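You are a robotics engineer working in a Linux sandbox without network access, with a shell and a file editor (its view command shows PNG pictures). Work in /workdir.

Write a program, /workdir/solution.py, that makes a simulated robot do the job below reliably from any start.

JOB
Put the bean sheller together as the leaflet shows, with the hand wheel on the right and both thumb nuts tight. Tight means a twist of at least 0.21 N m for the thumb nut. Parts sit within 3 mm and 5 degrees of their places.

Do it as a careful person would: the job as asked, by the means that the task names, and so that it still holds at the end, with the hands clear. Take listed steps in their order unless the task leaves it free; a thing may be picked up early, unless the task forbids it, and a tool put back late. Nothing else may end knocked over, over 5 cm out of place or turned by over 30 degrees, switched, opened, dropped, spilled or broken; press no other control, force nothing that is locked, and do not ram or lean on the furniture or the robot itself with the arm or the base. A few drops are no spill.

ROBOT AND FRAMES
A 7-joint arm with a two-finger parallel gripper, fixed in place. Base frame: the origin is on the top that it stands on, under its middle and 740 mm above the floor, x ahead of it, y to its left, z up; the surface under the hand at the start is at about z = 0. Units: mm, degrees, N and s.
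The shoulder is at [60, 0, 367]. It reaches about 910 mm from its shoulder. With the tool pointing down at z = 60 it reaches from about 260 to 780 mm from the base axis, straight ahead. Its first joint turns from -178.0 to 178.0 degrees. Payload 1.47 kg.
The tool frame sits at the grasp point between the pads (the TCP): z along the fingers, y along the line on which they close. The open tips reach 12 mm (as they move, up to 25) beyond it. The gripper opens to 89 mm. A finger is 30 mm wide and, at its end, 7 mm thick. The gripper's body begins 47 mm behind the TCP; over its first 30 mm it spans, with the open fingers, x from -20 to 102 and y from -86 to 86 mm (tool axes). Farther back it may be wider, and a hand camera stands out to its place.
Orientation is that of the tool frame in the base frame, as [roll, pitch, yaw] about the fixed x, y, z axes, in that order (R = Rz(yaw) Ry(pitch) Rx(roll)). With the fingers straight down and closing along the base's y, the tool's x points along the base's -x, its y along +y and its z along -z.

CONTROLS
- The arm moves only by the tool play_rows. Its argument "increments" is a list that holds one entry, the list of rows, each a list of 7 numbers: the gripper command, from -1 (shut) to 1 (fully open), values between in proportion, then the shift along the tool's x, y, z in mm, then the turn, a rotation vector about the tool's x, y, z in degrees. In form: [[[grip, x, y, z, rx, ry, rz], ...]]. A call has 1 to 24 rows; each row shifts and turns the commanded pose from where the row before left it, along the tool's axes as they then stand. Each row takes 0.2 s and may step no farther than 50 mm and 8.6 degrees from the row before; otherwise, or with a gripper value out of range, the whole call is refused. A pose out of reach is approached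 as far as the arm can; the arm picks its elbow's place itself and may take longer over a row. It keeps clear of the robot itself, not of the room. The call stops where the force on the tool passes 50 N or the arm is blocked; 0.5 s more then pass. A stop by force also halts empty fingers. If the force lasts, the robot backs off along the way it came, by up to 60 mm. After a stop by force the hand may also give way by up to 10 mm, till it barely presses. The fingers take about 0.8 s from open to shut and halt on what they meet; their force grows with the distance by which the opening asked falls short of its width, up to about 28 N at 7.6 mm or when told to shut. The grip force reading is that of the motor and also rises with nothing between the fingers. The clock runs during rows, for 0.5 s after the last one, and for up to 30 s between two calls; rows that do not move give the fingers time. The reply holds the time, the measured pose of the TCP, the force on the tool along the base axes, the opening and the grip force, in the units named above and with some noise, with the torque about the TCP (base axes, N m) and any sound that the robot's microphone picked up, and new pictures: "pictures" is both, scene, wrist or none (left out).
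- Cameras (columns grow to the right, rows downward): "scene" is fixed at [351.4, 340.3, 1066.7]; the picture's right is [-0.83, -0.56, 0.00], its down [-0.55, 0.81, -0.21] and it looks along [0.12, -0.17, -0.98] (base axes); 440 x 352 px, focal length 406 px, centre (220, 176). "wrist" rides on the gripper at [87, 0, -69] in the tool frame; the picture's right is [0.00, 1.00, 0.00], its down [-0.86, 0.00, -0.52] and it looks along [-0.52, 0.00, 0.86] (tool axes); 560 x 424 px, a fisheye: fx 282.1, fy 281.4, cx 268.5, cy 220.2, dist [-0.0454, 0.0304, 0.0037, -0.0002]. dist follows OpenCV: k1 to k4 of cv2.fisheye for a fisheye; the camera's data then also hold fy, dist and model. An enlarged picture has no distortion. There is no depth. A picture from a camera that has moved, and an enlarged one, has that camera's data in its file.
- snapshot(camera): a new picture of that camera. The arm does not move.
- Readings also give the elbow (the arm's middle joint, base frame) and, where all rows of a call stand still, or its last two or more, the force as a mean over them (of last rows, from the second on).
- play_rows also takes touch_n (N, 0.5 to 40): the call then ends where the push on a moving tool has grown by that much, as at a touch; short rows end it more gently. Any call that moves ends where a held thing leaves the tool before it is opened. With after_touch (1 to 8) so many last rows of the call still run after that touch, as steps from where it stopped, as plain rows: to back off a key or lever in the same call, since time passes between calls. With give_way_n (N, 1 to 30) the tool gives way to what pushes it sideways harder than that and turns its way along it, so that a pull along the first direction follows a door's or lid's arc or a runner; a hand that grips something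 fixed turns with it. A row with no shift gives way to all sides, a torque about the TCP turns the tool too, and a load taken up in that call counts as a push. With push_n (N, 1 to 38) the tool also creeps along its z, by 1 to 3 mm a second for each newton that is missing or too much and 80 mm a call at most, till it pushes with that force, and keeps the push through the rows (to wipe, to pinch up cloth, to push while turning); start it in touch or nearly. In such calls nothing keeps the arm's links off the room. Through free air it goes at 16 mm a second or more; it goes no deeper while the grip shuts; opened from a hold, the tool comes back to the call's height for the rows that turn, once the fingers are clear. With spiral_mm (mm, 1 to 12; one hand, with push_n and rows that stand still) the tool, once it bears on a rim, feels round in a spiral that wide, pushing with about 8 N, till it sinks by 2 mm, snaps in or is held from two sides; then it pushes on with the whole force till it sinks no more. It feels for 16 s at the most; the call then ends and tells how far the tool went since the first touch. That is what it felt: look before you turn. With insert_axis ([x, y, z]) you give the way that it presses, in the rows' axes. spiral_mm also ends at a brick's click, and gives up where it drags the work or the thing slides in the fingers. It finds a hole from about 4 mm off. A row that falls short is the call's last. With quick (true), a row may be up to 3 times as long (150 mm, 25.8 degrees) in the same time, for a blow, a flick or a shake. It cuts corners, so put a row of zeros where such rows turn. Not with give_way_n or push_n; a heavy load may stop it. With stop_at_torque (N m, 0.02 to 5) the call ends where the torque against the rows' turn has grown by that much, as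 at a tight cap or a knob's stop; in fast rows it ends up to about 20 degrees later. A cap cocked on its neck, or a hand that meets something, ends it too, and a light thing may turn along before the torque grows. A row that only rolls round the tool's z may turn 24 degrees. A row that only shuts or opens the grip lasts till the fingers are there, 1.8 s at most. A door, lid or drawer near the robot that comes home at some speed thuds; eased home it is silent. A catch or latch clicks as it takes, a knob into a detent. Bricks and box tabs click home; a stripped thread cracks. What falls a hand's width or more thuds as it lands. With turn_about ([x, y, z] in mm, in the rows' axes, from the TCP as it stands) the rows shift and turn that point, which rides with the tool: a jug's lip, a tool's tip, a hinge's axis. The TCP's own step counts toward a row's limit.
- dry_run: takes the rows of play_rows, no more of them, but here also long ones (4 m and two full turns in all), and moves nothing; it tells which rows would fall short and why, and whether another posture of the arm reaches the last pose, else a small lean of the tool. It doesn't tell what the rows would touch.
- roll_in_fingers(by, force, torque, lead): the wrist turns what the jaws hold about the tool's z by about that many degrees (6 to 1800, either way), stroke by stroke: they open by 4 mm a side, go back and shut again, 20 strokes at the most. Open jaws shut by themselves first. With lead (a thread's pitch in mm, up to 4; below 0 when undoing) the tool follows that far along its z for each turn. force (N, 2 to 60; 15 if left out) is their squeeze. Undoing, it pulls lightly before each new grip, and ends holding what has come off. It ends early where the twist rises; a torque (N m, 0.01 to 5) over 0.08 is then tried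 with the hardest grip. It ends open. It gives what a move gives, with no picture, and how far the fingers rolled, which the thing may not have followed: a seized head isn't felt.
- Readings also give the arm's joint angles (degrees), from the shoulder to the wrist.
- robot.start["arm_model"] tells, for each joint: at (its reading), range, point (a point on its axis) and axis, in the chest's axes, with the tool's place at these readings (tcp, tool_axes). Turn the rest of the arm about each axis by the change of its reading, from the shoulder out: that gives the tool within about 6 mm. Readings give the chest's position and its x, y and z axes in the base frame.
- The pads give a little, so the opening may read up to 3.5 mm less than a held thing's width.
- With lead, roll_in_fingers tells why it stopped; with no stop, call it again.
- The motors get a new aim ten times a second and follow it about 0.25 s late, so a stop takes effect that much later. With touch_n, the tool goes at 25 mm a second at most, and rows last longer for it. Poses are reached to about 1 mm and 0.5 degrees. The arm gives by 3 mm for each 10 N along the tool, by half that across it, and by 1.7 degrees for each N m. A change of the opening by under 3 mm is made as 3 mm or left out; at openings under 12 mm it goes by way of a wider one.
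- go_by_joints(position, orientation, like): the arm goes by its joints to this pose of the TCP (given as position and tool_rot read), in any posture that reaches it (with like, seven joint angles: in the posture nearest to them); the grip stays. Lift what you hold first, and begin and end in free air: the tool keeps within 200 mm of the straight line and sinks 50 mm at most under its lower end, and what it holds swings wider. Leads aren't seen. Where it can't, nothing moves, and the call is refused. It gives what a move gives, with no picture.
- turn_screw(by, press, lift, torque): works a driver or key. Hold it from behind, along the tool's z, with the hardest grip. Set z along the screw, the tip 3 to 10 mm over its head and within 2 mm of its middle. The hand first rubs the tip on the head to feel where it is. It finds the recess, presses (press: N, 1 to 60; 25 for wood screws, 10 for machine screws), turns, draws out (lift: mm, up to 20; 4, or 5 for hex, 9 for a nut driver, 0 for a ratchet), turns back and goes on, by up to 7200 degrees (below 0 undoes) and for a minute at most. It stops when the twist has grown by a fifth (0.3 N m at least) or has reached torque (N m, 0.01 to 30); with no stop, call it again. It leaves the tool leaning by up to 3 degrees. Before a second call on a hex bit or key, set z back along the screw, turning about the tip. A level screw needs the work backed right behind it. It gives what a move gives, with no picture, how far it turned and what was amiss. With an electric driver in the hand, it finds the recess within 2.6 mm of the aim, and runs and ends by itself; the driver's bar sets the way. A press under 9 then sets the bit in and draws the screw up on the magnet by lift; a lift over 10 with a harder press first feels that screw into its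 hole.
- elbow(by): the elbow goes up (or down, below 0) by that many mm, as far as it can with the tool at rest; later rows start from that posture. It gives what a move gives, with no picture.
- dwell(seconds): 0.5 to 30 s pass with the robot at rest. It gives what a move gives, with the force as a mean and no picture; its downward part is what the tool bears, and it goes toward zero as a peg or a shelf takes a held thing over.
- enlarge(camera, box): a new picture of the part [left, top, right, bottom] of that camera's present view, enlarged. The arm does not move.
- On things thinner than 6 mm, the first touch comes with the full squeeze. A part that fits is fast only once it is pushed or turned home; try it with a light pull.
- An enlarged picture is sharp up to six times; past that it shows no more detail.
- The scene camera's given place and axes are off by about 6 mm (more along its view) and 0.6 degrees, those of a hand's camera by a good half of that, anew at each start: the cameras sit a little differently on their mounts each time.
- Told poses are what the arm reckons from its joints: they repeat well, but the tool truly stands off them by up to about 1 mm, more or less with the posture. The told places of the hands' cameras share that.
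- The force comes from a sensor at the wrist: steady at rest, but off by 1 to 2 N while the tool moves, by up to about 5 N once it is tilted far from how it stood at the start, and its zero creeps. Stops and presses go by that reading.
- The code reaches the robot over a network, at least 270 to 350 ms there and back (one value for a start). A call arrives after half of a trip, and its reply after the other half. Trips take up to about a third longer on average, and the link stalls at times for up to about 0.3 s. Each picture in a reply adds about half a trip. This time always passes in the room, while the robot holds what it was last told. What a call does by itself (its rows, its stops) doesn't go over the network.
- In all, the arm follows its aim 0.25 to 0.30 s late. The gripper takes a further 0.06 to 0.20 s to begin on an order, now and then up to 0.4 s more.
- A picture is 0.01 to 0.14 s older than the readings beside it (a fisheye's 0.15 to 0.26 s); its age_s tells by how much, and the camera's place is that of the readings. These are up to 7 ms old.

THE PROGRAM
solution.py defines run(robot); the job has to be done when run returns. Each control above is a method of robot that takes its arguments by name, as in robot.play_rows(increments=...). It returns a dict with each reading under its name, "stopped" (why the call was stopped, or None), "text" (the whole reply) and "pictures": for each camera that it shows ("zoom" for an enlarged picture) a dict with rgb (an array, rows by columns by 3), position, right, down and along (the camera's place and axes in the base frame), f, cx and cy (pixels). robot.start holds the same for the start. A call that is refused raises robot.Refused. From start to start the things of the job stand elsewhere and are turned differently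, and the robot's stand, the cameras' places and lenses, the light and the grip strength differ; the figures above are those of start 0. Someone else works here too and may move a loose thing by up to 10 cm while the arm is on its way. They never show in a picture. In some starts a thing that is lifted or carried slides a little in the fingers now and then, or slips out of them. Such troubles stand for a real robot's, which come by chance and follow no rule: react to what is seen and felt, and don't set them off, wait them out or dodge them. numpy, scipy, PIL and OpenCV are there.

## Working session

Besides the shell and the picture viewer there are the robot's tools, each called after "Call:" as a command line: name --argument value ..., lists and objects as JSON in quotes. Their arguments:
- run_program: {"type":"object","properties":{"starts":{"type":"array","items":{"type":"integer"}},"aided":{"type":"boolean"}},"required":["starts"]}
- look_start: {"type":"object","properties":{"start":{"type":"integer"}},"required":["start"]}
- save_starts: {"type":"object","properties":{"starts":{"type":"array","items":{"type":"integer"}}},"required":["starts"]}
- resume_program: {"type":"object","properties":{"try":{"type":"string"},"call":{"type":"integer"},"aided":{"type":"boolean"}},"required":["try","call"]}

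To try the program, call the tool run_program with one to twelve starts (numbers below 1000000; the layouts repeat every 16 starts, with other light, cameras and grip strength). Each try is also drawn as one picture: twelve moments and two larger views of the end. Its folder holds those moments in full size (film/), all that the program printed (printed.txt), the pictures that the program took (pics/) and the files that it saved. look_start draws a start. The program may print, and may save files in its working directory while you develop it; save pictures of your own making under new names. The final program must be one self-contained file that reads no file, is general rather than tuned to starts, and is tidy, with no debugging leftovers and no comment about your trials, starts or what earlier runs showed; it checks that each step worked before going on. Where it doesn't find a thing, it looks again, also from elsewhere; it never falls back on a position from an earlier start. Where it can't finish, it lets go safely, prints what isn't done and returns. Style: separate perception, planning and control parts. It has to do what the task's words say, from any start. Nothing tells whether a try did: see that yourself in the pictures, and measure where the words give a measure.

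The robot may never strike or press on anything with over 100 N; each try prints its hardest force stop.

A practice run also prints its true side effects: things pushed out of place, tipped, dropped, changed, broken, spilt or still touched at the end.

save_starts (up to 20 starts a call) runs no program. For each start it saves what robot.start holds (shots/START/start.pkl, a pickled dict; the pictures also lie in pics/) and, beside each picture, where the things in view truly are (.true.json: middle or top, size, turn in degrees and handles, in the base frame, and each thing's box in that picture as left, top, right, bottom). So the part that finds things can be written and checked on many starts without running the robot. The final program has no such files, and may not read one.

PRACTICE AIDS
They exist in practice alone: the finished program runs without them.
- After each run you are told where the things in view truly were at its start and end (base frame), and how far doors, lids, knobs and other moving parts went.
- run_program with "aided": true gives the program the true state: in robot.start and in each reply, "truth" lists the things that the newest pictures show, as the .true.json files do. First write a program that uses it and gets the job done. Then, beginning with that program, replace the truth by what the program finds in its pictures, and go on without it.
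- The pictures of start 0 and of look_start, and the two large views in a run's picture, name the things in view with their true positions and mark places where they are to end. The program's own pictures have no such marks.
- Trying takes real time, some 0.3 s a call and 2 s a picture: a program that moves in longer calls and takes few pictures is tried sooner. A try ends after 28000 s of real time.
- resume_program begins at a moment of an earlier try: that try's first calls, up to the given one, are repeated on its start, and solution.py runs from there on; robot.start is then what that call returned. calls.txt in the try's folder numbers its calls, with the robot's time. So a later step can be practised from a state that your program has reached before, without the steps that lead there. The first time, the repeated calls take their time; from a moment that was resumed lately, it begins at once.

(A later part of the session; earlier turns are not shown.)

```bash
cd /workdir; cat src/00_head.py src/10_shapes.py src/15_parts.py
```

```text
"""Assemble the bean sheller.

The file has five parts: geometry, the parts' shapes, perception, planning and
control; the job itself comes last. Units are mm, degrees and N, and a pose is
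a 4 x 4 matrix in the base frame unless a name says otherwise.
"""
import copy
import itertools
from contextlib import suppress
from dataclasses import dataclass, field, replace
from functools import cached_property, lru_cache

import cv2
import numpy as np
from scipy.spatial import ConvexHull
from scipy.spatial.transform import Rotation


# --------------------------------------------------------------------------
# Geometry
# --------------------------------------------------------------------------

X, Y, Z = np.eye(3)


def pose(position=(0, 0, 0), rotation=None):
    matrix = np.eye(4)
    matrix[:3, 3] = position
    if rotation is not None:
        matrix[:3, :3] = rotation
    return matrix


def shift(x=0.0, y=0.0, z=0.0):
    return pose((x, y, z))


def turn(axis, degrees):
    """The pose that turns about a unit axis through the origin."""
    return pose(rotation=cv2.Rodrigues(np.radians(degrees) * np.asarray(axis, float))[0])


def twist(vector):
    """The pose for a small shift (mm) and rotation vector (radians)."""
    return pose(vector[:3], cv2.Rodrigues(np.array(vector[3:], float))[0])


def inverse(matrix):
    return pose(-matrix[:3, :3].T @ matrix[:3, 3], matrix[:3, :3].T)


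def carry(matrix, points):
    return np.asarray(points, float) @ matrix[:3, :3].T + matrix[:3, 3]


def unit(vectors):
    return vectors / np.maximum(np.linalg.norm(vectors, axis=-1, keepdims=True), 1e-9)


def rotation_vector(matrix):
    return Rotation.from_matrix(matrix[:3, :3]).as_rotvec()


def angle_between(a, b):
    return float(np.degrees(np.arccos(np.clip(unit(a) @ unit(b), -1, 1))))


def heading(vector):
    return float(np.degrees(np.arctan2(vector[1], vector[0])))


def wrap(degrees):
    return (degrees + 180) % 360 - 180


def blend(start, end, share):
    """The pose that lies the given share of the way from start to end."""
    swing = rotation_vector(inverse(start) @ end) * share
    return pose(start[:3, 3] + (end[:3, 3] - start[:3, 3]) * share,
                start[:3, :3] @ cv2.Rodrigues(swing)[0])


def box(x, y, z):
    return np.array(list(itertools.product(x, y, z)), float)


def prism(x, outline):
    """An outline in the y-z plane drawn out along x."""
    return np.array([(a, b, c) for a in x for b, c in outline], float)


def lathe(profile, axis, sides=32):
    """A round body about the x or z axis from (place along the axis, radius) pairs."""
    angles = np.arange(sides) * 2 * np.pi / sides
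    points = np.array([(radius * np.cos(a), radius * np.sin(a), along)
                       for along, radius in profile for a in angles])
    return points[:, [2, 0, 1]] if axis == "x" else points


def circle(centre, radius):
    return lathe([(0, radius)], "z", 20) + centre


def surface_points(pieces, spacing):
    """Points strewn over the faces of convex pieces, their corners among them."""
    points = []
    for corners in pieces:
        for triangle in corners[ConvexHull(corners).simplices]:
            count = int(np.linalg.norm(triangle - np.roll(triangle, 1, 0), axis=1).max() / spacing) + 1
            shares = np.array([(i, j, count - i - j) for i in range(count + 1) for j in range(count + 1 - i)])
            points.append(shares @ triangle / count)
    points = np.vstack(points)
    _, distinct = np.unique(np.round(points / spacing).astype(int), axis=0, return_index=True)
    return np.vstack([points[distinct]] + list(pieces))


class Shape:
    """A union of convex pieces, each of one colour, with lines drawn on it."""

    def __init__(self, pieces, marks=()):
        self.pieces = [corners for _, corners in pieces]
        self.colours = [colour for colour, _ in pieces]
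        self.corners = np.vstack(self.pieces + list(marks))
        self.low, self.high = self.corners.min(0), self.corners.max(0)
        self.middle = (self.low + self.high) / 2
        self.radius = float(np.linalg.norm(self.corners - self.middle, axis=1).max())
        planes, self.first_plane, edges, normals, base = [], [], [], [], 0
        for corners in self.pieces:
            hull = ConvexHull(corners)
            self.first_plane.append(len(planes))
            _, distinct = np.unique(hull.equations.round(4) + 0.0, axis=0, return_index=True)
            planes.extend(hull.equations[distinct])
            for face, neighbours in enumerate(hull.neighbors):
                for corner, other in enumerate(neighbours):
                    sides = hull.equations[[face, other], :3]
                    if face < other and sides[0] @ sides[1] < 0.9999:
                        edges.append(base + np.delete(hull.simplices[face], corner))
                        normals.append(sides)
            base += len(corners)
        self.drawn = np.arange(len(edges) + sum(map(len, marks))) >= len(edges)
        for loop in marks:
            edges.extend(base + np.array([i, (i + 1) % len(loop)]) for i in range(len(loop)))
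            normals.extend([(Z, Z)] * len(loop))
            base += len(loop)
        self.planes, self.edges, self.edge_normals = map(np.array, (planes, edges, normals))
        self.sharp = np.einsum("ij,ij->i", *self.edge_normals.transpose(1, 0, 2)) < 0.8

    @cached_property
    def skin(self):
        return surface_points(self.pieces, 6)

    @cached_property
    def wires(self):
        """Points along the lines between each piece's corners, for a lens that bends them."""
        shares = np.linspace(0, 1, 7)[:, None, None, None]
        return [corners if len(corners) > 16 else (corners * shares + corners[:, None] * (1 - shares)).reshape(-1, 3)
                for corners in self.pieces]

    def lowest(self, place):
        return float(carry(place, self.corners)[:, 2].min())

    def cast(self, origin, rays):
        """How far along each ray the shape is met (inf for a miss), and the normal there."""
        slope = rays @ self.planes[:, :3].T
        height = self.planes[:, :3] @ origin + self.planes[:, 3]
        reach = -height / np.where(np.abs(slope) < 1e-12, 1e-12, slope)
        entries = np.where(slope < 0, reach, -np.inf)
        enter = np.maximum.reduceat(entries, self.first_plane, axis=1)
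        leave = np.minimum.reduceat(np.where(slope < 0, np.inf, reach), self.first_plane, axis=1)
        depth = np.where((enter < leave) & (enter > 0), enter, np.inf).min(1)
        return depth, self.planes[np.abs(entries - np.nan_to_num(depth, posinf=0)[:, None]).argmin(1), :3]

    def distance(self, points):
        """A lower bound of each point's distance from the shape; below 0 inside."""
        heights = points @ self.planes[:, :3].T + self.planes[:, 3]
        return np.maximum.reduceat(heights, self.first_plane, axis=1).min(1)


# --------------------------------------------------------------------------
# The shapes of the parts and of the robot
# --------------------------------------------------------------------------

# In the frame's own axes x runs along the rollers to the hand wheel, y to the back.
BASE_TOP, SOCKET_FLOOR, SLOT_FLOOR, POST_TOP, NUT_FLOOR, STUD_TOP = 13.1, 14.0, 43.8, 101.2, 113.0, 125.0
POST_X, SLOT_Y, STUD_Y, SOCKET_Y = 60.5, 10.2, 30.0, -30.1
BEARING_HEIGHT, SHAFT_HEIGHT = 28.0, 19.0
GUARD_TOP, GUARD_HOLE_Y = 13.7, 17.1


def frame_shape():
    pieces = [("green", box((-95, 95), (-60, 60), (0, BASE_TOP)))]
    for side in (-1, 1):
        x = (side * POST_X - 4.9, side * POST_X + 4.9)
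        pieces.append(("green", box(x, (SLOT_Y - 25.1, SLOT_Y + 25.1), (BASE_TOP, SLOT_FLOOR))))
        for way in (-1, 1):
            post = [(12.5, SLOT_FLOOR), (25.1, SLOT_FLOOR), (25.1, POST_TOP), (14.5, POST_TOP), (12.5, POST_TOP - 3)]
            pieces.append(("green", prism(x, [(SLOT_Y + way * y, z) for y, z in post])))
        stud = lathe([(POST_TOP, 3), (STUD_TOP - 1, 3), (STUD_TOP, 2)], "z", 12)
        pieces.append(("steel", stud + (side * POST_X, STUD_Y, 0)))
        pieces.append(("green", box((side * 29, side * 34), (SOCKET_Y - 17, SOCKET_Y + 17), (BASE_TOP, 26.6))))
        pieces.append(("green", box((-29, 29), (SOCKET_Y + side * 12, SOCKET_Y + side * 17), (BASE_TOP, 26.6))))
    label = box((-89.9, -43.3), (-52.3, -36.2), (BASE_TOP,))[[0, 1, 3, 2]]
    return Shape(pieces, [label])


def bearing_shape():
    pieces = []
    for x, wide, foot in (((-9.55, -5.6), 17.1, 12.5), ((5.6, 9.55), 17.1, 12.5), ((-5.6, 5.6), 12.05, 11.7)):
        pieces.append(("brass", prism(x, [(-foot, 0), (foot, 0), (wide, 14), (-wide, 14)])))
        for way in (-1, 1):
            ear = [(5.5, 14), (wide, 14), (wide, BEARING_HEIGHT), (7, BEARING_HEIGHT), (5.5, BEARING_HEIGHT - 2)]
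            pieces.append(("brass", prism(x, [(way * y, z) for y, z in ear])))
    return Shape(pieces)


def roller_shape(colour, wheel):
    pieces = [("steel", lathe([(-72, 5), (74 if wheel else 72, 5)], "x", 12)),
              (colour, lathe([(-50, 11.6), (-48, 13.55), (48, 13.55), (50, 11.6)], "x", 24))]
    if wheel:
        pieces.append(("black", lathe([(74, 29.5), (76.4, 31.9), (85.6, 31.9), (88, 29.5)], "x")))
    return Shape(pieces)


def chute_shape():
    pieces = [box((-28, 28), (-11.1, 11.1), (0, 13.6)), box((-19.7, 19.7), (-6.1, 6.1), (13.6, 58)),
              box((-30.1, 30.1), (-22.1, 22.1), (58, 61))]
    pieces += [box((side * 26.2, side * 30.1), (-22.1, 22.1), (61, 73)) for side in (-1, 1)]
    return Shape([("grey", piece) for piece in pieces])


def guard_shape():
    pieces = [box((-72, 72), (-27.5, 27.5), (7, GUARD_TOP)), box((-27.6, 27.6), (-9.6, 4.6), (GUARD_TOP, 36))]
    pieces += [box((side * 50.8, side * 70), (-26, 26), (0, 7)) for side in (-1, 1)]
    holes = [circle((side * POST_X, GUARD_HOLE_Y, GUARD_TOP), 3.7) for side in (-1, 1)]
    return Shape([("green", piece) for piece in pieces], holes)


def nut_shape():
    return Shape([("black", lathe([(5.8, 13.95), (18, 13.95)], "z")), ("black", lathe([(0, 8), (5.8, 8)], "z", 20))],
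                 [circle((0, 0, 18), 3.4)])


def rest_shape():
    pieces = [box((-70, 70), (-62, 62), (0, 4))]
    for side in (-1, 1):
        x = (side * 53, side * 63)
        pieces.append(box(x, (-54, 54), (4, 31)))
        pieces += [box(x, (y - 3, y + 3), (31, 39)) for y in (-45.5, -26.5, 26.5, 45.5)]
    return Shape([("brown", piece) for piece in pieces])


def leaflet_shape():
    return Shape([("white", prism((-210, 210), [(-96.5, 2), (-94, 0), (57, 263), (54.5, 265)])),
                  ("white", box((-210, 210), (-96.5, 96.5), (0, 3)))])


def tip_reach(opening):
    """How far the finger tips stand beyond the TCP; the linkage swings them forward as they close."""
    return float(np.sqrt(54.7 ** 2 - (opening / 2 - 7.5) ** 2) - 29.2)


def finger_pieces(opening):
    half, tip = opening / 2, tip_reach(opening)
    link = [(half + 6, tip - 42), (half + 16, tip - 38), (half + 36, tip - 58), (min(half + 52, 87), tip - 70),
            (min(half + 52, 87), tip - 82), (50, -92), (12, -47)]
    pieces = []
    for side in (-1, 1):
        pieces += [box((-15.5, 15.5), (side * half, side * (half + 7)), (tip - 42, tip)),
                   box((-8.5, 8.5), (side * (half + 7), side * (half + 13.5)), (tip - 45, tip - 9)),
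                   prism((-15, 15), [(side * y, z) for y, z in link])]
    return pieces


@lru_cache(maxsize=None)
def hand_shape(opening):
    return Shape([("black", piece) for piece in finger_pieces(opening) + [HAND_BODY]])


HAND_BODY = np.vstack([box((-22, 22), (-51, 51), (-47,)), box((-37, 37), (-51, 51), (-130, -150))])
HAND_FITTINGS = [box((-59, -30), (-19, 19), (-122, -82)), box((72, 114), (-20, 20), (-106, -62)),
                 np.vstack([box((30,), (-8, 8), (-136, -112)), box((80,), (-8, 8), (-106, -84))]),
                 lathe([(-290, 48), (-150, 48)], "z", 12)]
STAND = Shape([("black", box((-139, 139), (-137, 214), (68, 101))),
               ("grey", lathe([(0, 125), (68, 125)], "z", 16)),
               ("black", lathe([(101, 48), (1100, 48)], "z", 12) + (-100, 165, 0))])
ARM_BASE = Shape([("white", lathe([(101, 68), (430, 68)], "z", 16) + (60, 0, 0))])
ROBOT_BASE = [(STAND, np.eye(4)), (ARM_BASE, np.eye(4))]


# --------------------------------------------------------------------------
# The parts: how they lie, how they can be held and where they belong
# --------------------------------------------------------------------------

@dataclass(eq=False)
class Grip:
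    """The tool's pose in a part's frame. Only a grip that `fits` serves to build the part in."""
    tool: np.ndarray
    width: float
    cost: float
    fits: bool

    @property
    def opening(self):
        return self.width + 14


def grips_about(centre, closing, width, depths, leans=(-60, -45, -30, -20, -10, 0, 10, 20, 30, 45, 60), cost=0.0, fits=True):
    """Grips that close along one axis, from above or leaning, with the tips this far past the centre."""
    down = unit(closing * closing[2] - Z) if abs(closing[2]) < 0.99 else X
    upright = pose(rotation=np.array([np.cross(closing, down), closing, down]).T)
    return [Grip(pose(centre) @ upright @ turn(Y, lean) @ turn(Z, flip) @ shift(z=depth - tip_reach(width)),
                 width, cost + 0.6 * rank, fits)
            for rank, depth in enumerate(depths) for lean in leans for flip in (0, 180)]


def grips_round(centre, closing, width, depths=(4, -1)):
    """Grips from all round one axis, to stand a fallen part up."""
    return grips_about(centre, closing, width, depths, range(-180, 180, 15), cost=1.5, fits=False)


@dataclass(eq=False)
class Kind:
    name: str
    shape: Shape
    colour: str
    grips: list = field(default_factory=list)
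    alike: list = field(default_factory=lambda: [np.eye(4)])
    fallen: list = field(default_factory=list)
    upright: np.ndarray = field(default_factory=lambda: np.eye(4))
    cradled: list = field(default_factory=list)

    def lying(self, attitude):
        """The pose on the table, with its middle over the origin, for a rotation of the shape."""
        middle = carry(attitude, self.shape.middle)
        return shift(-middle[0], -middle[1], -self.shape.lowest(attitude)) @ attitude


def roller_kind(name, colour, wheel):
    grips = []
    for roll, x in itertools.product((0, -20, 20, -40, 40), (18, 0, -18)):
        off_balance = abs(x - 18 * wheel) / 18
        grips += grips_about((x, 0, 0), turn(X, roll)[:3, 1], 27.1, (7, 2), cost=1.5 * off_balance)
    ends = (0,) if wheel else (0, 180)
    alike = [turn(X, roll) @ turn(Z, end) for end in ends for roll in (0, -20, 20, -40, 40)]
    return Kind(name, roller_shape(colour, wheel), colour, grips, alike, upright=turn(Y, -8.4 * wheel),
                cradled=[shift(z=36)])


END_FOR_END = [np.eye(4), turn(Z, 180)]
FRAME = Kind("frame", frame_shape(), "green")
REST = Kind("roller rest", rest_shape(), "brown", alike=END_FOR_END)
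LEAFLET = Kind("leaflet", leaflet_shape(), "white")
BEARING = Kind("bearing", bearing_shape(), "brass",
               grips_about((0, 0, 20), X, 19.1, (4, 0)) + grips_round((0, 0, 15), X, 19.1)
               + grips_round((0, 0, 17), Y, 34.2),
               END_FOR_END, [turn(Y, 90), turn(X, 90), turn(X, 180)])
DRIVE_ROLLER = roller_kind("drive roller", "black", wheel=True)
PRESSURE_ROLLER = roller_kind("pressure roller", "cream", wheel=False)
CHUTE = Kind("chute", chute_shape(), "grey",
             grips_about((0, 0, 66), X, 60.2, (7,)) + grips_round((0, 0, 64), X, 60.2)
             + grips_round((0, 0, 34), X, 39.4) + grips_round((0, 0, 34), Y, 12.2),
             END_FOR_END, [turn(X, 79.3), turn(Y, 87.9), turn(X, 180)])
GUARD = Kind("guard", guard_shape(), "green",
             grips_about((0, -2.5, 27), Y, 13.9, (9, 3, -1))
             + grips_about((0, -2.5, 27), X, 55.8, (9, 3, -1), cost=0.5))
NUT = Kind("thumb nut", nut_shape(), "black",
           [replace(grip, fits=grip.fits and abs(grip.tool[2, 2]) > 0.999)
            for yaw in range(0, 180, 30)
            for grip in grips_about((0, 0, 12), turn(Z, yaw)[:3, 0], 27.9, (5, -1), range(-135, 136, 15))],
           [turn(Z, yaw) for yaw in range(0, 360, 30)], [turn(X, 180), turn(X, 90)])


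@dataclass(eq=False)
class Seat:
    """Where a part belongs in the frame, and heights over that: where it starts to enter, under which it
    has surely entered, and to which the hand must be able to bring it."""
    name: str
    kind: Kind
    place: np.ndarray
    entry: float
    entered: float = 2.0
    release: float = 0.0


def bearing_seats(name, floor):
    entry = POST_TOP - floor
    return [Seat(f"{side} {name} bearing", BEARING, shift(x, SLOT_Y, floor), entry, entry - 14, entry - 19)
            for side, x in (("left", -POST_X), ("right", POST_X))]


def roller_seat(kind, floor):
    return Seat(kind.name, kind, shift(0, SLOT_Y, floor + SHAFT_HEIGHT), 23.0, 3.0)


UPPER_FLOOR = SLOT_FLOOR + BEARING_HEIGHT
SEATS = [*bearing_seats("lower", SLOT_FLOOR), roller_seat(DRIVE_ROLLER, SLOT_FLOOR),
         *bearing_seats("upper", UPPER_FLOOR), roller_seat(PRESSURE_ROLLER, UPPER_FLOOR),
         Seat("chute", CHUTE, shift(0, SOCKET_Y, SOCKET_FLOOR), 13.0),
         Seat("guard", GUARD, shift(0, STUD_Y - GUARD_HOLE_Y, POST_TOP), STUD_TOP - POST_TOP),
         *[Seat(f"{side} thumb nut", NUT, shift(x, STUD_Y, NUT_FLOOR), STUD_TOP - NUT_FLOOR, 9.0)
           for side, x in (("left", -POST_X), ("right", POST_X))]]


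@dataclass(eq=False)
class Thing:
    kind: Kind
    place: np.ndarray

    @property
    def middle(self):
        return carry(self.place, self.kind.shape.middle)

    @property
    def body(self):
        return self.kind.shape, self.place


@dataclass
class Load:
    """A part in the fingers, with its pose in the tool's frame."""
    kind: Kind
    place: np.ndarray
    grip: Grip


@dataclass
class World:
    """What is known: loose things, built-in parts, other clutter, the table, the walls and what the hand holds."""
    things: list = field(default_factory=list)
    built: dict = field(default_factory=dict)
    clutter: list = field(default_factory=list)
    table_edges: list = field(default_factory=list)
    walls: list = field(default_factory=list)
    load: Load = None

    def of_kind(self, kind):
        return [thing for thing in self.things if thing.kind is kind]

    @property
    def frame(self):
        return self.of_kind(FRAME)[0]

    def riders(self, frame, without=None):
        """Shapes and poses of the built-in parts, for a pose of the frame."""
        return [(seat.kind.shape, frame @ place) for seat, place in self.built.items() if seat is not without]

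    def built_bodies(self, without=None):
        return self.riders(self.frame.place, without) if self.built else []

    def lacking(self, kind):
        """How many things of a kind are still to be found."""
        wanted = sum(seat.kind is kind and seat not in self.built for seat in SEATS) if kind.grips else 1
        return wanted - len(self.of_kind(kind)) - bool(self.load and self.load.kind is kind)

    def bodies(self, without=None):
        """Shapes and poses of all things and built-in parts, but for one thing or the part in one seat."""
        return [thing.body for thing in self.things if thing is not without] + self.built_bodies(without)
```

```bash
cd /workdir; cat src/20_vision.py src/22_fit.py
```

```text
# --------------------------------------------------------------------------
# Perception: pictures and edge fitting
# --------------------------------------------------------------------------

class Camera:
    """A camera's lens and told pose; `mount` corrects the latter."""

    def __init__(self, picture, mount=None):
        axes = np.array([picture["right"], picture["down"], picture["along"]], float).T
        self.told = pose(picture["position"], Rotation.from_matrix(axes).as_matrix())
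        self.mount = np.eye(4) if mount is None else mount
        self.focal = np.array([picture["f"], picture.get("fy", picture["f"])], float)
        self.centre = np.array([picture["cx"], picture["cy"]], float) - 0.5
        self.fisheye = picture["dist"] if picture.get("model") == "fisheye" else None
        self.size = np.array(picture["rgb"].shape[1::-1])

    @property
    def camera(self):
        return self.told @ self.mount

    def _bend(self, angle):
        return angle * (1 + sum(k * angle ** (2 * i + 2) for i, k in enumerate(self.fisheye)))

    def project(self, points):
        local = carry(inverse(self.camera), points)
        if self.fisheye is None:
            flat = local[..., :2] / np.maximum(local[..., 2:], 1e-3)
        else:
            off_axis = np.maximum(np.linalg.norm(local[..., :2], axis=-1, keepdims=True), 1e-9)
            flat = local[..., :2] / off_axis * self._bend(np.arctan2(off_axis, local[..., 2:]))
        return flat * self.focal + self.centre

    def rays(self, pixels):
        flat = (np.asarray(pixels, float) - self.centre) / self.focal
        if self.fisheye is None:
            local = unit(np.concatenate([flat, np.ones_like(flat[..., :1])], -1))
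        else:
            angles = np.linspace(0, 1.6, 400)
            angle = np.interp(np.linalg.norm(flat, axis=-1, keepdims=True), self._bend(angles), angles)
            local = np.concatenate([unit(flat) * np.sin(angle), np.cos(angle)], -1)
        return local @ self.camera[:3, :3].T

    def on_level(self, pixels, height):
        """Where the pixels' rays meet the level plane at that height."""
        eye, rays = self.camera[:3, 3], self.rays(pixels)
        return eye + rays * ((height - eye[2]) / np.minimum(rays[..., 2:], -1e-3))

    def shows(self, pixels, border=0):
        return ((pixels >= border) & (pixels <= self.size - 1 - border)).all(-1)

    def pixels_per_mm(self, point):
        return self.focal[0] / np.linalg.norm(point - self.camera[:3, 3])

    def resized(self, factor):
        """The same camera with fewer or more pixels."""
        other = copy.copy(self)
        other.size = np.round(self.size * factor).astype(int)
        factors = other.size / self.size
        other.focal, other.centre = self.focal * factors, (self.centre + 0.5) * factors - 0.5
        return other


class View(Camera):
    """A picture with its camera, and the (shape, pose) pairs of the hand that block the view."""

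    def __init__(self, picture, mount=None, hidden_by=()):
        super().__init__(picture, mount)
        self.rgb = picture["rgb"]
        self.hidden_by = list(hidden_by)
        self.smooth = cv2.GaussianBlur(self.rgb.astype(np.float32), (0, 0), 0.9)
        self.edge_fields = {}

    def sample(self, pixels, image=None):
        pixels = pixels.astype(np.float32)
        return cv2.remap(self.smooth if image is None else image, pixels[..., 0], pixels[..., 1],
                         cv2.INTER_LINEAR, borderMode=cv2.BORDER_REPLICATE)

    @cached_property
    def outside(self):
        """The pixels beyond the rim of the fisheye's round picture."""
        rows, columns = np.indices(self.rgb.shape[:2])
        return (np.hypot(columns - self.centre[0], rows - self.centre[1]) > 1.03 * self.focal[0]) & (self.fisheye is not None)

    def edge_field(self, slack):
        slack = 1.5 * 1.4 ** max(round(np.log(slack / 1.5) / np.log(1.4)), 0)
        if slack not in self.edge_fields:
            self.edge_fields[slack] = EdgeField(self, slack)
        return self.edge_fields[slack]


def depth_along(bodies, eye, rays):
    """The nearest hit of each ray on any of the (shape, pose) pairs."""
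    depth = np.full(len(rays), np.inf)
    for shape, place in bodies:
        towards = carry(place, shape.middle) - eye
        near = np.linalg.norm(np.cross(rays, towards), axis=1) < shape.radius
        if near.any():
            hits, _ = shape.cast(carry(inverse(place), eye), rays[near] @ place[:3, :3])
            depth[near] = np.minimum(depth[near], hits)
    return depth


@dataclass
class Outline:
    """Points on the edges that a shape should show in a view, in the shape's frame."""
    points: np.ndarray
    tangents: np.ndarray
    contour: np.ndarray
    edge: np.ndarray
    share: np.ndarray


def outline(shape, place, view, others=(), spacing=7.0):
    eye = carry(inverse(place), view.camera[:3, 3])
    start, end = shape.corners[shape.edges[:, 0]], shape.corners[shape.edges[:, 1]]
    facing = np.einsum("ijk,ik->ij", shape.edge_normals, eye - start) > 0
    wanted = (facing[:, 0] != facing[:, 1]) | (facing.all(1) & (shape.sharp | shape.drawn))
    lengths = np.linalg.norm(np.cross(end - start, unit(start - eye)), axis=1) * wanted
    scale = view.pixels_per_mm(carry(place, shape.middle))
    ends = np.cumsum(lengths)
    marks = np.arange(0.37, ends[-1], max(spacing / scale, ends[-1] / 1500))
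    edge = np.searchsorted(ends, marks)
    share = 1 - (ends[edge] - marks) / lengths[edge]
    points = start[edge] + (end - start)[edge] * share[:, None]
    tangents = unit(end - start)[edge]
    keep = view.shows(view.project(carry(place, points)), 4)
    points, tangents, edge, share = points[keep], tangents[keep], edge[keep], share[keep]

    distance = np.linalg.norm(points - eye, axis=1)
    across = unit(np.cross(tangents, points - eye)) * 0.08
    left, left_normal = shape.cast(eye, unit(points + across - eye))
    right, right_normal = shape.cast(eye, unit(points - across - eye))
    with np.errstate(invalid="ignore"):
        step = np.abs(left - right) > 2.0
    crease = np.einsum("ij,ij->i", left_normal, right_normal) < 0.8
    keep = (np.maximum(left, right) > distance - 0.4) & (step | crease | shape.drawn[edge])
    covered = depth_along(list(others) + view.hidden_by, view.camera[:3, 3],
                          unit(points - eye) @ place[:3, :3].T)
    keep &= covered > distance - 0.5
    contour = np.isinf(np.maximum(left, right))
    return Outline(points[keep], tangents[keep], contour[keep], edge[keep], share[keep])


class EdgeMatch:
    """The picture's edges that lie near an outline, searched across each of its points."""
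    KEPT = 3
    LEAST_CONTRAST = 0.011

    def __init__(self, view, lines, place, reach):
        self.view, self.lines = view, lines
        points = carry(place, lines.points)
        self.origin = view.project(points)
        along = unit(view.project(points + 0.1 * lines.tangents @ place[:3, :3].T) - self.origin)
        self.normal = along[:, ::-1] * (1, -1)
        steps = np.arange(-np.ceil(reach) - 2, np.ceil(reach) + 2.1)
        grid = self.origin[:, None] + self.normal[:, None] * steps[:, None]
        profile = sum(view.sample(grid + along[:, None] * slide) for slide in (-3, -1.5, 0, 1.5, 3)) / 5
        slope = np.linalg.norm(profile[:, 2:] - profile[:, :-2], axis=2) / 2
        level = np.linalg.norm(profile[:, 1:-1], axis=2)[:, 1:-1] + 60
        before, here, after = slope[:, :-2], slope[:, 1:-1], slope[:, 2:]
        contrast = np.where((here >= before) & (here > after), here / level, 0)
        offsets = steps[2:-2] + 0.5 * (before - after) / np.minimum(before - 2 * here + after, -1e-6)
        best = np.argsort(-contrast, axis=1)[:, :self.KEPT]
        self.offsets = np.take_along_axis(offsets, best, 1)
        contrast = np.take_along_axis(contrast, best, 1)
        self.strength = np.where(contrast > self.LEAST_CONTRAST,
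                                 np.minimum(contrast / 0.04, 1) * np.sqrt(contrast / (contrast[:, :1] + 1e-9)), 0)

    def residuals(self, place, spread):
        """Each point's miss in pixels and its weight; spread is the miss still expected."""
        moved = np.einsum("ij,ij->i", self.view.project(carry(place, self.lines.points)) - self.origin,
                          self.normal)
        misses = self.offsets - moved[:, None]
        weights = self.strength * np.exp(-0.5 * (misses / spread) ** 2)
        pick = weights.argmax(1)[:, None]
        return np.take_along_axis(misses, pick, 1)[:, 0], np.take_along_axis(weights, pick, 1)[:, 0]

    def gradient(self, place):
        """How each point's pixel moves across its edge per mm that it shifts in the base frame."""
        points = carry(place, self.lines.points)
        here = self.view.project(points)
        return np.stack([np.einsum("ij,ij->i", self.view.project(points + 0.01 * axis) - here, self.normal)
                         for axis in np.eye(3)], 1) / 0.01


class EdgeField:
    """How well each place of a picture suits an edge of each direction, within `slack` pixels."""
    DIRECTIONS = 8

    def __init__(self, view, slack):
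        self.view = view
        self.shrink = min(1.0, 1.5 / slack)
        small = cv2.resize(view.smooth, None, fx=self.shrink, fy=self.shrink, interpolation=cv2.INTER_AREA)
        level = np.linalg.norm(small, axis=2) + 60
        along_x, along_y = (cv2.Sobel(small, -1, *order) / 8 for order in ((1, 0), (0, 1)))
        whole = (along_x ** 2 + along_y ** 2).sum(2) + 1e-6
        maps = []
        for angle in np.arange(self.DIRECTIONS) * np.pi / self.DIRECTIONS:
            power = ((np.cos(angle) * along_x + np.sin(angle) * along_y) ** 2).sum(2)
            contrast = np.sqrt(power) / level
            suits = (contrast ** 2 / (contrast ** 2 + 0.025 ** 2) * (power / whole) ** 3).astype(np.float32)
            maps.append(cv2.GaussianBlur(suits, (0, 0), 0.6 * slack * self.shrink))
        self.maps = np.array(maps)

    def scores(self, lines, place, shifts):
        """The mean suit of an outline for each of several small shifts from a pose."""
        points = carry(place, lines.points)
        along = self.view.project(points + 0.1 * lines.tangents @ place[:3, :3].T) - self.view.project(points)
        direction = np.round(np.arctan2(along[:, 0], -along[:, 1]) / np.pi * self.DIRECTIONS).astype(int)
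        pixels = self.view.project(points + shifts[:, None])
        cells = np.clip(((pixels + 0.5) * self.shrink).astype(int), 0, np.array(self.maps.shape[:0:-1]) - 1)
        return self.maps[direction % self.DIRECTIONS, cells[..., 1], cells[..., 0]].mean(1)


# --------------------------------------------------------------------------
# Perception: the pose of a known shape
# --------------------------------------------------------------------------

@dataclass
class Leeway:
    """How far a pose may be off, along and about given axes; their z is the normal of its plane of play."""
    shifts: tuple
    turns: tuple
    axes: np.ndarray = field(default_factory=lambda: np.eye(3))

    def stiffness(self):
        both = np.kron(np.eye(2), self.axes)
        return both @ np.diag(np.r_[self.shifts, np.radians(self.turns)] ** -2.0) @ both.T


CONVINCING = 0.45  # the share of a shape's edges that a picture has to bear out
ON_TABLE = Leeway((5, 5, 0.3), (0.1, 0.1, 5))
ANYHOW = Leeway((5, 5, 5), (3, 3, 3))


@dataclass
class Fit:
    """A fitted pose, the share of its edges that the pictures bear out, and what they tell of it."""
    place: np.ndarray
    support: float = 0.0
    information: np.ndarray = None


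def nudged(place, pivot, step):
    return pose(pivot) @ twist(step) @ pose(-pivot) @ place


def offset_between(start, end, pivot):
    change = end @ inverse(start)
    return np.r_[carry(change, pivot) - pivot, rotation_vector(change)]


def search(shape, place, view, others, reach, swing, axes=np.eye(3)):
    """The pose within reach (mm) and swing (degrees) in a plane whose outline suits the picture best."""
    pivot = carry(place, shape.middle)
    scale = view.pixels_per_mm(pivot)
    while True:
        step = reach / 6
        lines = outline(shape, place, view, others, spacing=max(6, shape.radius * scale / 18))
        if len(lines.points) < 10:
            return place
        count = int(min(np.radians(swing) * 0.7 * shape.radius / step + 0.9, 10))
        turned = [nudged(place, pivot, np.r_[0, 0, 0, axes[:, 2] * np.radians(swing) * i / max(count, 1)])
                  for i in range(-count, count + 1)]
        shifts = box(range(-6, 7), range(-6, 7), (0,)) * step @ axes.T
        scores = np.array([view.edge_field(step * scale).scores(lines, option, shifts) for option in turned])
        best_turn, best_shift = np.unravel_index(scores.argmax(), scores.shape)
        place = pose(shifts[best_shift]) @ turned[best_turn]
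        if step < 1 or step * scale < 2:
            return place
        reach, swing = 1.5 * step, 1.5 * swing / max(count, 1)


def refine(shape, start, views, others, leeway, guess=None):
    """Pull a shape's outline on to the edges in the views, against the leeway about the guess."""
    guess = start if guess is None else guess
    place, pivot, stiffness = start, carry(guess, shape.middle), leeway.stiffness()
    for slack in (1.4, 0.7, 0.4):
        matches = []
        for view in views:
            lines, scale = outline(shape, place, view, others), view.pixels_per_mm(pivot)
            if len(lines.points) >= 10:
                matches.append((EdgeMatch(view, lines, place, 1.5 * slack * scale + 2), scale))
        if not matches:
            return Fit(start)
        for _ in range(4):
            information, pull, borne_out = np.zeros((6, 6)), np.zeros(6), []
            for match, scale in matches:
                misses, weights = match.residuals(place, max(0.7 * slack * scale, 1.0))
                borne_out.append(weights)
                gradient = match.gradient(place)
                rows = np.c_[gradient, np.cross(carry(place, match.lines.points) - pivot, gradient)]
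                weights = weights / max(0.2 * scale, 0.7) ** 2 / max(len(weights) / 100, 2)
                information += rows.T @ (rows * weights[:, None])
                pull += rows.T @ (weights * misses)
            pull -= stiffness @ offset_between(guess, place, pivot)
            place = nudged(place, pivot, np.linalg.solve(information + stiffness, pull))
    return Fit(place, float(np.concatenate(borne_out).mean()), information)


def calibrate(shape, place, views):
    """The camera's true seat on the hand, and the pose of a thing on the table seen from several sides."""
    mount = np.eye(4)
    posture_error = np.linalg.inv(Leeway((0.4, 0.4, 0.4), (0.06, 0.06, 0.06)).stiffness())
    for reach in (9, 2):
        pivot = carry(place, shape.middle)
        information, pull = np.zeros((12, 12)), np.zeros(12)
        information[:6, :6] = Leeway((4, 4, 4), (0.4, 0.4, 0.4)).stiffness()
        pull[:6] = -information[:6, :6] @ offset_between(np.eye(4), mount, np.zeros(3))
        information[6:, 6:] = Leeway((20, 20, 0.01), (0.01, 0.01, 20)).stiffness()
        for view in views:
            view.mount = mount
            fit = refine(shape, search(shape, place, view, (), reach, 2), [view], (), ANYHOW)
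            if fit.support < 0.3:
                continue
            weight = np.linalg.inv(np.linalg.inv(fit.information + ANYHOW.stiffness()) + posture_error)
            axes, arm = view.camera[:3, :3], pivot - view.camera[:3, 3]
            rows = np.c_[np.block([[axes, np.cross(axes.T, arm).T], [np.zeros((3, 3)), axes]]), -np.eye(6)]
            information += rows.T @ weight @ rows
            pull -= rows.T @ weight @ offset_between(place, fit.place, pivot)
        step = np.linalg.solve(information, pull)
        mount, place = mount @ twist(step[:6]), nudged(place, pivot, step[6:])
    return mount, place
```

```bash
cd /workdir; cat src/24_chart.py src/40_kin.py
```

```text
# --------------------------------------------------------------------------
# Perception: colours, and a chart of the table from many pictures
# --------------------------------------------------------------------------

WOOD, GREEN, BRASS, BROWN, BLACK, PALE, OTHER, UNSEEN = range(8)
LABELS = {"green": GREEN, "brass": BRASS, "brown": BROWN, "black": BLACK,
          "grey": PALE, "cream": PALE, "white": PALE, "steel": PALE}
FLOORS = {FRAME.shape: BASE_TOP, REST.shape: 4.0}  # the heights at which a fallen part may lie on these


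def hues(rgb):
    """Red and blue against green, in logarithms, which shade does not change and a colour cast only shifts."""
    logs = np.log(rgb + 6.0)
    return logs[..., [0, 2]] - logs[..., [1]]


class Palette:
    """Sorts pixels into the job's materials by how their hue differs from the table's."""
    HUES = {WOOD: (0, 0), GREEN: (-0.68, 0.12), BRASS: (0.13, -0.48), BROWN: (0.13, -0.08), PALE: (-0.14, 0.25)}
    SCALE = np.array([1, 0.45])

    def __init__(self, views):
        ring = np.vstack([circle(SHOULDER * X, radius) for radius in range(220, 420, 8)])
        ring = ring[ring[:, 0] > 100]
        seen = [hues(view.sample(pixels[view.shows(pixels, 10)][None]))[0]
                for view in views if view.shows(pixels := view.project(ring), 10).any()]
        seen = np.vstack(seen)
        alike = np.linalg.norm((seen[::7, None] - seen) * self.SCALE, axis=2) < 0.03
        self.table = np.median(seen[alike[alike.sum(1).argmax()]], axis=0)

    def labels(self, view):
        hue = (hues(view.smooth) - self.table) * self.SCALE
        wood = hue[np.linalg.norm(hue, axis=-1) < 0.07]
        if wood.size > 0.2 * hue.size:
            hue -= np.median(wood, axis=0)
        misses = np.array([np.linalg.norm(hue - self.SCALE * own, axis=-1) for own in self.HUES.values()])
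        labels = np.array(list(self.HUES), np.uint8)[misses.argmin(0)]
        labels[misses.min(0) > 0.3] = OTHER
        light = view.smooth.mean(-1)
        usual = np.percentile(light[labels == WOOD] if (labels == WOOD).mean() > 0.05 else light, 60)
        labels[(labels == PALE) & (light < 0.47 * usual)] = BLACK
        labels[(labels == WOOD) & (light < 0.25 * usual)] = BLACK
        glare = (labels == PALE) & (view.smooth[..., 0] > 232) & (hue[..., 1] < 0.085)
        fringe = (labels == PALE) & grown(labels == GREEN, 2)
        labels[glare | fringe | view.outside | grown(silhouette(view.hidden_by + ROBOT_BASE, view), 4)] = UNSEEN
        return labels


def grown(mask, pixels):
    return cv2.dilate(mask.astype(np.uint8), np.ones((2 * pixels + 1,) * 2)) > 0


def silhouette(bodies, camera, label=None):
    """The pixels that (shape, pose) pairs cover, or only their pieces of one material."""
    mask = np.zeros(camera.size[::-1], np.uint8)
    for shape, place in bodies:
        for piece, colour in zip(shape.pieces if camera.fisheye is None else shape.wires, shape.colours):
            points = carry(place, piece)
            points = points[carry(inverse(camera.camera), points)[:, 2] > 5]
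            if len(points) > 2 and label in (None, LABELS[colour]):
                pixels = np.clip(camera.project(points), -5000, 5000)
                cv2.fillConvexPoly(mask, cv2.convexHull(np.round(pixels * 8).astype(np.int32)), 1, shift=3)
    return mask > 0


def strike_out(labels, view, bodies):
    """Take the pixels that known (shape, pose) pairs account for out of a picture's labels."""
    for shape, place in bodies:
        margin = int(2 * view.pixels_per_mm(place[:3, 3])) + 3
        for label in {LABELS[colour] for colour in shape.colours}:
            covered = grown(silhouette([(shape, place)], view, label), margin)
            labels[covered & ((labels == label) | (shape is LEAFLET.shape))] = UNSEEN


def best_match(evidence, inside, rim):
    """Where a mask has most evidence inside it and least on a rim round it: the contrast and the mask's corner."""
    ring = grown(inside, rim) & ~inside
    template = (inside / inside.sum() - ring / ring.sum()).astype(np.float32)
    _, contrast, _, corner = cv2.minMaxLoc(cv2.matchTemplate(evidence.astype(np.float32), template, cv2.TM_CCORR))
    return contrast, np.array(corner)


def agreement(thing, views, labels):
    """The share of a thing's silhouette that has its colour in the views, less that share just outside."""
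    own, counts = LABELS[thing.kind.colour], np.zeros((2, 2))
    for view, image in zip(views, labels):
        inside = silhouette([thing.body], view, own)
        ring = grown(inside, int(2 * view.pixels_per_mm(thing.middle)) + 2) & ~inside
        counts += [[(image[zone] == own).sum(), (image[zone] != UNSEEN).sum()] for zone in (inside, ring)]
    inside, outside = counts[:, 0] / np.maximum(counts[:, 1], 1)
    return inside - outside


def likely_places(kind, resting, view, labels):
    """Turn and shift a resting pose on the table to where its silhouette suits a picture's colours.

    The result is the best few, each as (contrast, pose).
    """
    own, pivot, rim = LABELS[kind.colour], carry(resting, kind.shape.middle), 4
    camera = view.resized(40 / (kind.shape.radius * view.pixels_per_mm(pivot)))
    evidence = np.where(labels == UNSEEN, 0.4, labels == own).astype(np.float32)
    evidence = np.pad(cv2.resize(evidence, tuple(camera.size), interpolation=cv2.INTER_AREA), 30, constant_values=0.4)
    matches = []
    for yaw in range(0, 360, 10):
        place = nudged(resting, pivot, np.radians(yaw) * np.r_[0, 0, 0, Z])
        mask = silhouette([(kind.shape, place)], camera, own)
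        if not mask.any():
            return []
        left, top, width, height = cv2.boundingRect(mask.astype(np.uint8))
        contrast, corner = best_match(evidence, np.pad(mask[top:top + height, left:left + width], rim), rim)
        moved = camera.on_level(camera.project(pivot) + corner + rim - 30 - (left, top), pivot[2])
        matches.append((contrast, pose(moved - pivot) @ place))
    peaks = [match for i, match in enumerate(matches) if match[0] >= max(matches[i - 1][0], matches[i - 35][0])]
    return sorted(peaks, key=lambda match: -match[0])[:4]


class Chart:
    """The table as a grid of cells, with what each wide picture shows on and over them."""
    CELL = 4.0
    LEVELS = (10, 22, 36)
    TALLEST = 280

    def __init__(self, views, palette):
        self.views, self.palette, self.known = views, palette, []
        self.labels = [palette.labels(view) for view in views]
        xs, ys = np.meshgrid(np.arange(-500, 1100, self.CELL), np.arange(-1000, 1000, self.CELL))
        self.cells = np.stack([xs, ys, 0 * xs], -1)
        self.sights = {level: self._sights(self.cells + level * Z) for level in (0, *self.LEVELS)}
        self.bare = (self._read(self.labels, self.sights[0]) == WOOD).any(0)
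        self.edges = self._table_edges()
        self.on_table = self._within(self.cells, 8)
        self.walls = [edge for edge in self.edges if self._is_wall(*edge)]
        for view, labels in zip(views, self.labels):
            self._strike_out_walls(labels, view)

    def _within(self, points, margin):
        return np.all([points @ normal > offset + margin for normal, offset in self.edges], axis=0)

    def _is_wall(self, normal, offset):
        """Whether an edge is far from the robot's side of the table, and more than the limit of sight."""
        beyond = self._within(self.cells, -40) & (self.cells @ normal < offset - 10)
        seen = self._read(self.labels, [sight[beyond] for sight in self.sights[0]])
        return offset < -350 and (seen == PALE).any(0).sum() > 0.3 * beyond.sum()

    def _strike_out_walls(self, labels, view):
        rows, columns = np.nonzero(labels == PALE)
        beyond = ~self._within(view.on_level(np.c_[columns, rows], 0), 8)
        labels[rows[beyond], columns[beyond]] = UNSEEN

    def _sights(self, points):
        """For each view, the index of each point's pixel; that of the dark corner for points that it shows badly."""
        sights = []
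        for view in self.views:
            pixels, way = np.round(view.project(points)).astype(np.int32), points - view.camera[:3, 3]
            shown = view.shows(pixels) & (np.linalg.norm(way[..., :2], axis=-1) < -2 * way[..., 2])
            sights.append(np.where(shown, pixels[..., 1] * view.size[0] + pixels[..., 0], 0).astype(np.int32))
        return sights

    @staticmethod
    def _read(images, sights):
        return np.array([image.ravel()[sight] for image, sight in zip(images, sights)])

    def _table_edges(self):
        """The sides of the rectangle round the bare table, each as (inward normal, offset)."""
        wood = cv2.morphologyEx(self.bare.astype(np.uint8), cv2.MORPH_OPEN, np.ones((5, 5)))
        _, patches, sizes, _ = cv2.connectedComponentsWithStats(wood)
        points = self.cells[patches == 1 + sizes[1:, cv2.CC_STAT_AREA].argmax()]
        angle = cv2.minAreaRect(points[:, :2].astype(np.float32))[2]
        normals = [turn(Z, angle + quarter)[:3, 0] for quarter in (0, 90, 180, 270)]
        return [(normal, (points @ normal).min()) for normal in normals]

    def claim(self, bodies):
        """Put the pixels of recognised (shape, pose) pairs down to them, so that they count for nothing else."""
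        self.known += bodies
        for view, labels in zip(self.views, self.labels):
            strike_out(labels, view, bodies)

    def recognise(self, kind, cells, view, riders):
        """The thing of this kind that a close view shows at a patch of cells, or None.

        `riders` gives the (shape, pose) pairs that are built into it, for a pose of the thing.
        """
        labels, spot, fits = self.palette.labels(view), cells.mean(0) * (1, 1, 0), []
        self._strike_out_walls(labels, view)
        strike_out(labels, view, self.known)
        floors = [0] + [FLOORS[shape] for shape, place in self.known
                        if shape in FLOORS and shape.distance(carry(inverse(place), [spot + Z]))[0] < 15]
        poses = [kind.lying(kind.upright), *kind.cradled, *map(kind.lying, kind.fallen)]
        for floor, (rank, resting) in itertools.product(floors, enumerate(poses)):
            for contrast, place in likely_places(kind, pose(spot + floor * Z) @ resting, view, labels):
                if contrast > 0.2:
                    place = search(kind.shape, place, view, self.known + riders(place), 8, 8)
                    fit = refine(kind.shape, place, [view], self.known + riders(place), ON_TABLE)
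                    thing = Thing(kind, fit.place)
                    merit = fit.support + agreement(thing, [view], [labels]) + agreement(thing, self.views, self.labels)
                    fits.append((merit - 0.1 * (rank > len(kind.cradled)), fit.support, thing))
        merit, support, thing = max(fits, key=lambda fit: fit[0], default=(0, 0, None))
        return thing if merit > 1.4 and support > 0.35 else None

    def spots(self, kind):
        """Patches of cells where the pictures agree on this kind's colour, with their size against its own."""
        length, width, _ = kind.shape.high - kind.shape.low
        found = []
        for level in self.LEVELS:
            seen = self._read(self.labels, self.sights[level])
            votes = (seen == LABELS[kind.colour]).sum(0)
            agreed = (votes >= 2) & (votes >= 0.6 * (seen != UNSEEN).sum(0)) & self.on_table
            agreed = cv2.morphologyEx(agreed.astype(np.uint8), cv2.MORPH_OPEN, np.ones((2, 2)))
            count, patches = cv2.connectedComponents(cv2.morphologyEx(agreed, cv2.MORPH_CLOSE, np.ones((3, 3))))
            found += [self.cells[patches == number] + level * Z for number in range(1, count)]
        sized = [(cells, len(cells) * self.CELL ** 2 / (length * width)) for cells in found]
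        return [(cells, size) for cells, size in sized if 0.1 < size < 6]

    def leaflets(self):
        """The leaflets that stand along the table's edges, found from the patches of table that they hide."""
        known = self.on_table & (self._read(self.labels, self.sights[0]) != UNSEEN).any(0)
        evidence, half, found = np.where(self.bare, 0, np.where(known, 1, 0.4)), 64, []
        nearby = self.cells[:2 * half + 1, :2 * half + 1] - self.cells[half, half]

        def footprint(points):
            return (np.abs(points[..., :2]) < LEAFLET.shape.high[:2]).all(-1)

        def match(normal, offset, skew):
            facing, strip = turn(Z, heading(normal) + 90 + skew), evidence * (self.cells @ normal - offset < 320)
            contrast, (column, row) = best_match(np.pad(strip, half, constant_values=0.4),
                                                 footprint(nearby @ facing[:3, :3]), 3)
            return contrast, pose(self.cells[row, column]) @ facing

        for _ in range(3):
            contrast, place = max((match(*edge, skew) for edge in self.edges for skew in range(-12, 13, 2)),
                                  key=lambda entry: entry[0])
            if contrast < 0.5:
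                break
            evidence[footprint(carry(inverse(place), self.cells))] = 0
            found.append(Thing(LEAFLET, refine(LEAFLET.shape, place, self.views, (), Leeway((8, 8, 0.3), (0.1, 0.1, 2))).place))
        return found

    def clutter(self):
        """Blocks, as (shape, pose) pairs, that stand for all on the table that is not claimed."""
        seen = self._read(self.labels, self.sights[0])
        claimed = [grown(silhouette(self.known, view), 4) for view in self.views]
        hidden = (seen != WOOD) & (seen != UNSEEN) & ~self._read(claimed, self.sights[0])
        taken = (hidden.sum(0) >= 2) & ~self.bare & self.on_table
        feet = self.cells[cv2.morphologyEx(taken.astype(np.uint8), cv2.MORPH_OPEN, np.ones((3, 3))) > 0]
        levels = np.arange(20, self.TALLEST + 1, 20)
        clear = (self._read(self.labels, self._sights(feet[:, None] + levels[:, None] * Z)) == WOOD).any(0)
        heights = np.where(clear.any(1), levels[clear.argmax(1)], self.TALLEST)
        tiles, tile_of = np.unique(feet // 32, axis=0, return_inverse=True)
        blocks = []
        for members in (tile_of.ravel() == tile for tile in range(len(tiles))):
            low, high = feet[members].min(0) - self.CELL, feet[members].max(0) + self.CELL
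            corners = box((low[0], high[0]), (low[1], high[1]), (0, heights[members].max()))
            blocks.append((Shape([("grey", corners)]), np.eye(4)))
        return blocks


# --------------------------------------------------------------------------
# Planning: the arm's kinematics
# --------------------------------------------------------------------------

SHOULDER = np.array([60.0, 0, 367])
JOINT_POINTS = SHOULDER + np.array([(0, 0, 0), (0, 0, 0), (0, 0, 293), (52.5, 0, 293), (-25, 0, 635.5),
                                    (-25, 0, 635.5), (-101, 0, 732.5)])
JOINT_AXES = np.array([Z, Y, Z, Y, Z, Y, Z])
JOINT_LOW = np.array([-165, -110, -165, 4, -168, -88, -166])
JOINT_HIGH = np.array([165, 112, 165, 179, 168, 168, 166])
ARM_BALLS = [(3, (52.5, 0, 293), 75), (4, (-25, 0, 380), 60), (4, (-25, 0, 470), 55), (5, (-25, 0, 560), 70),
             (5, (-25, 0, 635.5), 80), (6, (-101, 0, 635.5), 65)]
TOOL_AT_ZERO = pose(SHOULDER + (-101, 0, 882.3), np.diag([-1.0, -1, 1]))
POINTING_DOWN = pose(rotation=np.diag([-1.0, 1, -1]))
CAMERA_ON_TOOL = pose((87, 0, -68.5), unit(np.array([Y, (-0.855, 0, -0.5185), (-0.5185, 0, 0.855)])).T)


def forward(joints):
    """The tool's pose for seven joint angles, and the centres of the balls that stand for the arm."""
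    links = [np.eye(4)]
    for point, axis, angle in zip(JOINT_POINTS, JOINT_AXES, joints):
        links.append(links[-1] @ pose(point) @ turn(axis, angle) @ pose(-point))
    balls = [carry(links[link], SHOULDER + point) for link, point, _ in ARM_BALLS]
    return links[-1] @ TOOL_AT_ZERO, np.array(balls)


def postures(tool):
    """Joint angles that reach a pose, one set for each of many angles of the last joint."""
    tool_x, tool_y, along = tool[:3, :3].T
    on_axis = tool[:3, 3] - 246.8 * along
    outward = on_axis - SHOULDER
    in_plane = np.arctan2(-(outward @ tool_y), outward @ tool_x)
    last = np.tile(in_plane + np.radians(np.arange(-180, 180, 1.5)), 2)
    branch = np.repeat([1, -1], len(last) // 2)[:, None]
    offset = np.cos(last)[:, None] * tool_x - np.sin(last)[:, None] * tool_y
    sixth_axis = np.cross(offset, along)
    to_wrist = outward - 76 * offset
    span = np.linalg.norm(to_wrist, axis=1)
    upper, lower = np.hypot(293, 52.5), np.hypot(342.5, 77.5)
    with np.errstate(invalid="ignore"):
        fourth = (np.arccos((span ** 2 - upper ** 2 - lower ** 2) / (2 * upper * lower))
                  + np.arctan2(52.5, 293) + np.arctan2(77.5, 342.5))
        cos4, sin4 = np.cos(fourth)[:, None], np.sin(fourth)[:, None]
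        across, ahead = 52.5 * cos4 - 293 * sin4 - 77.5, 52.5 * sin4 + 293 * cos4 + 342.5
        flat = to_wrist - sixth_axis * np.einsum("ij,ij->i", to_wrist, sixth_axis)[:, None]
        share = ahead / np.linalg.norm(flat, axis=1, keepdims=True)
        fifth_axis = unit(flat) * share + np.cross(sixth_axis, unit(flat)) * branch * np.sqrt(1 - share ** 2)
    forearm_x = (to_wrist - fifth_axis * ahead) / across
    fourth_axis = np.cross(fifth_axis, forearm_x)
    third_axis = fifth_axis * cos4 - forearm_x * sin4

    def swing(start, end, axis):
        return np.arctan2((np.cross(start, end) * axis).sum(-1), (start * end).sum(-1))

    lean = np.where((np.cross(Z, third_axis) * fourth_axis).sum(1) >= 0, 1, -1)
    second_axis = unit(np.cross(Z, third_axis)) * lean[:, None]
    joints = wrap(np.degrees(np.stack([
        swing(Y, second_axis, Z), swing(Z, third_axis, second_axis), swing(second_axis, fourth_axis, third_axis),
        fourth, swing(fourth_axis, sixth_axis, fifth_axis), swing(fifth_axis, along, sixth_axis), last], 1)))
    return joints[((joints >= JOINT_LOW) & (joints <= JOINT_HIGH)).all(1)]


def awkwardness(joints):
    """How far postures are from the plain one: elbow up, wrist unturned, joints off their limits."""
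    joints = np.atleast_2d(joints)
    room = np.minimum(joints - JOINT_LOW, JOINT_HIGH - joints)
    return ((joints[:, 2] / 25) ** 2 + np.minimum((joints[:, 4] / 45) ** 2, 5)
            + (np.maximum(1 - room / 12, 0) ** 2).sum(1) + 0.3 * (joints[:, 6] / 150) ** 2)


def posture(tool, near=None):
    """The best joint angles for a pose, or those nearest to given ones; None if out of reach."""
    options = postures(tool)
    if not len(options):
        return None
    cost = awkwardness(options) if near is None else ((options - near) ** 2).sum(1)
    return options[cost.argmin()]


def posture_change(start, end):
    """The largest turn of a link between two postures; an upright upper arm has its two turns in common."""
    change, lean = end - start, np.radians(start[1] + end[1]) / 2
    return np.abs([change[0] + change[2] * np.cos(lean), change[1], change[2] * np.sin(lean), *change[3:]]).max()
```

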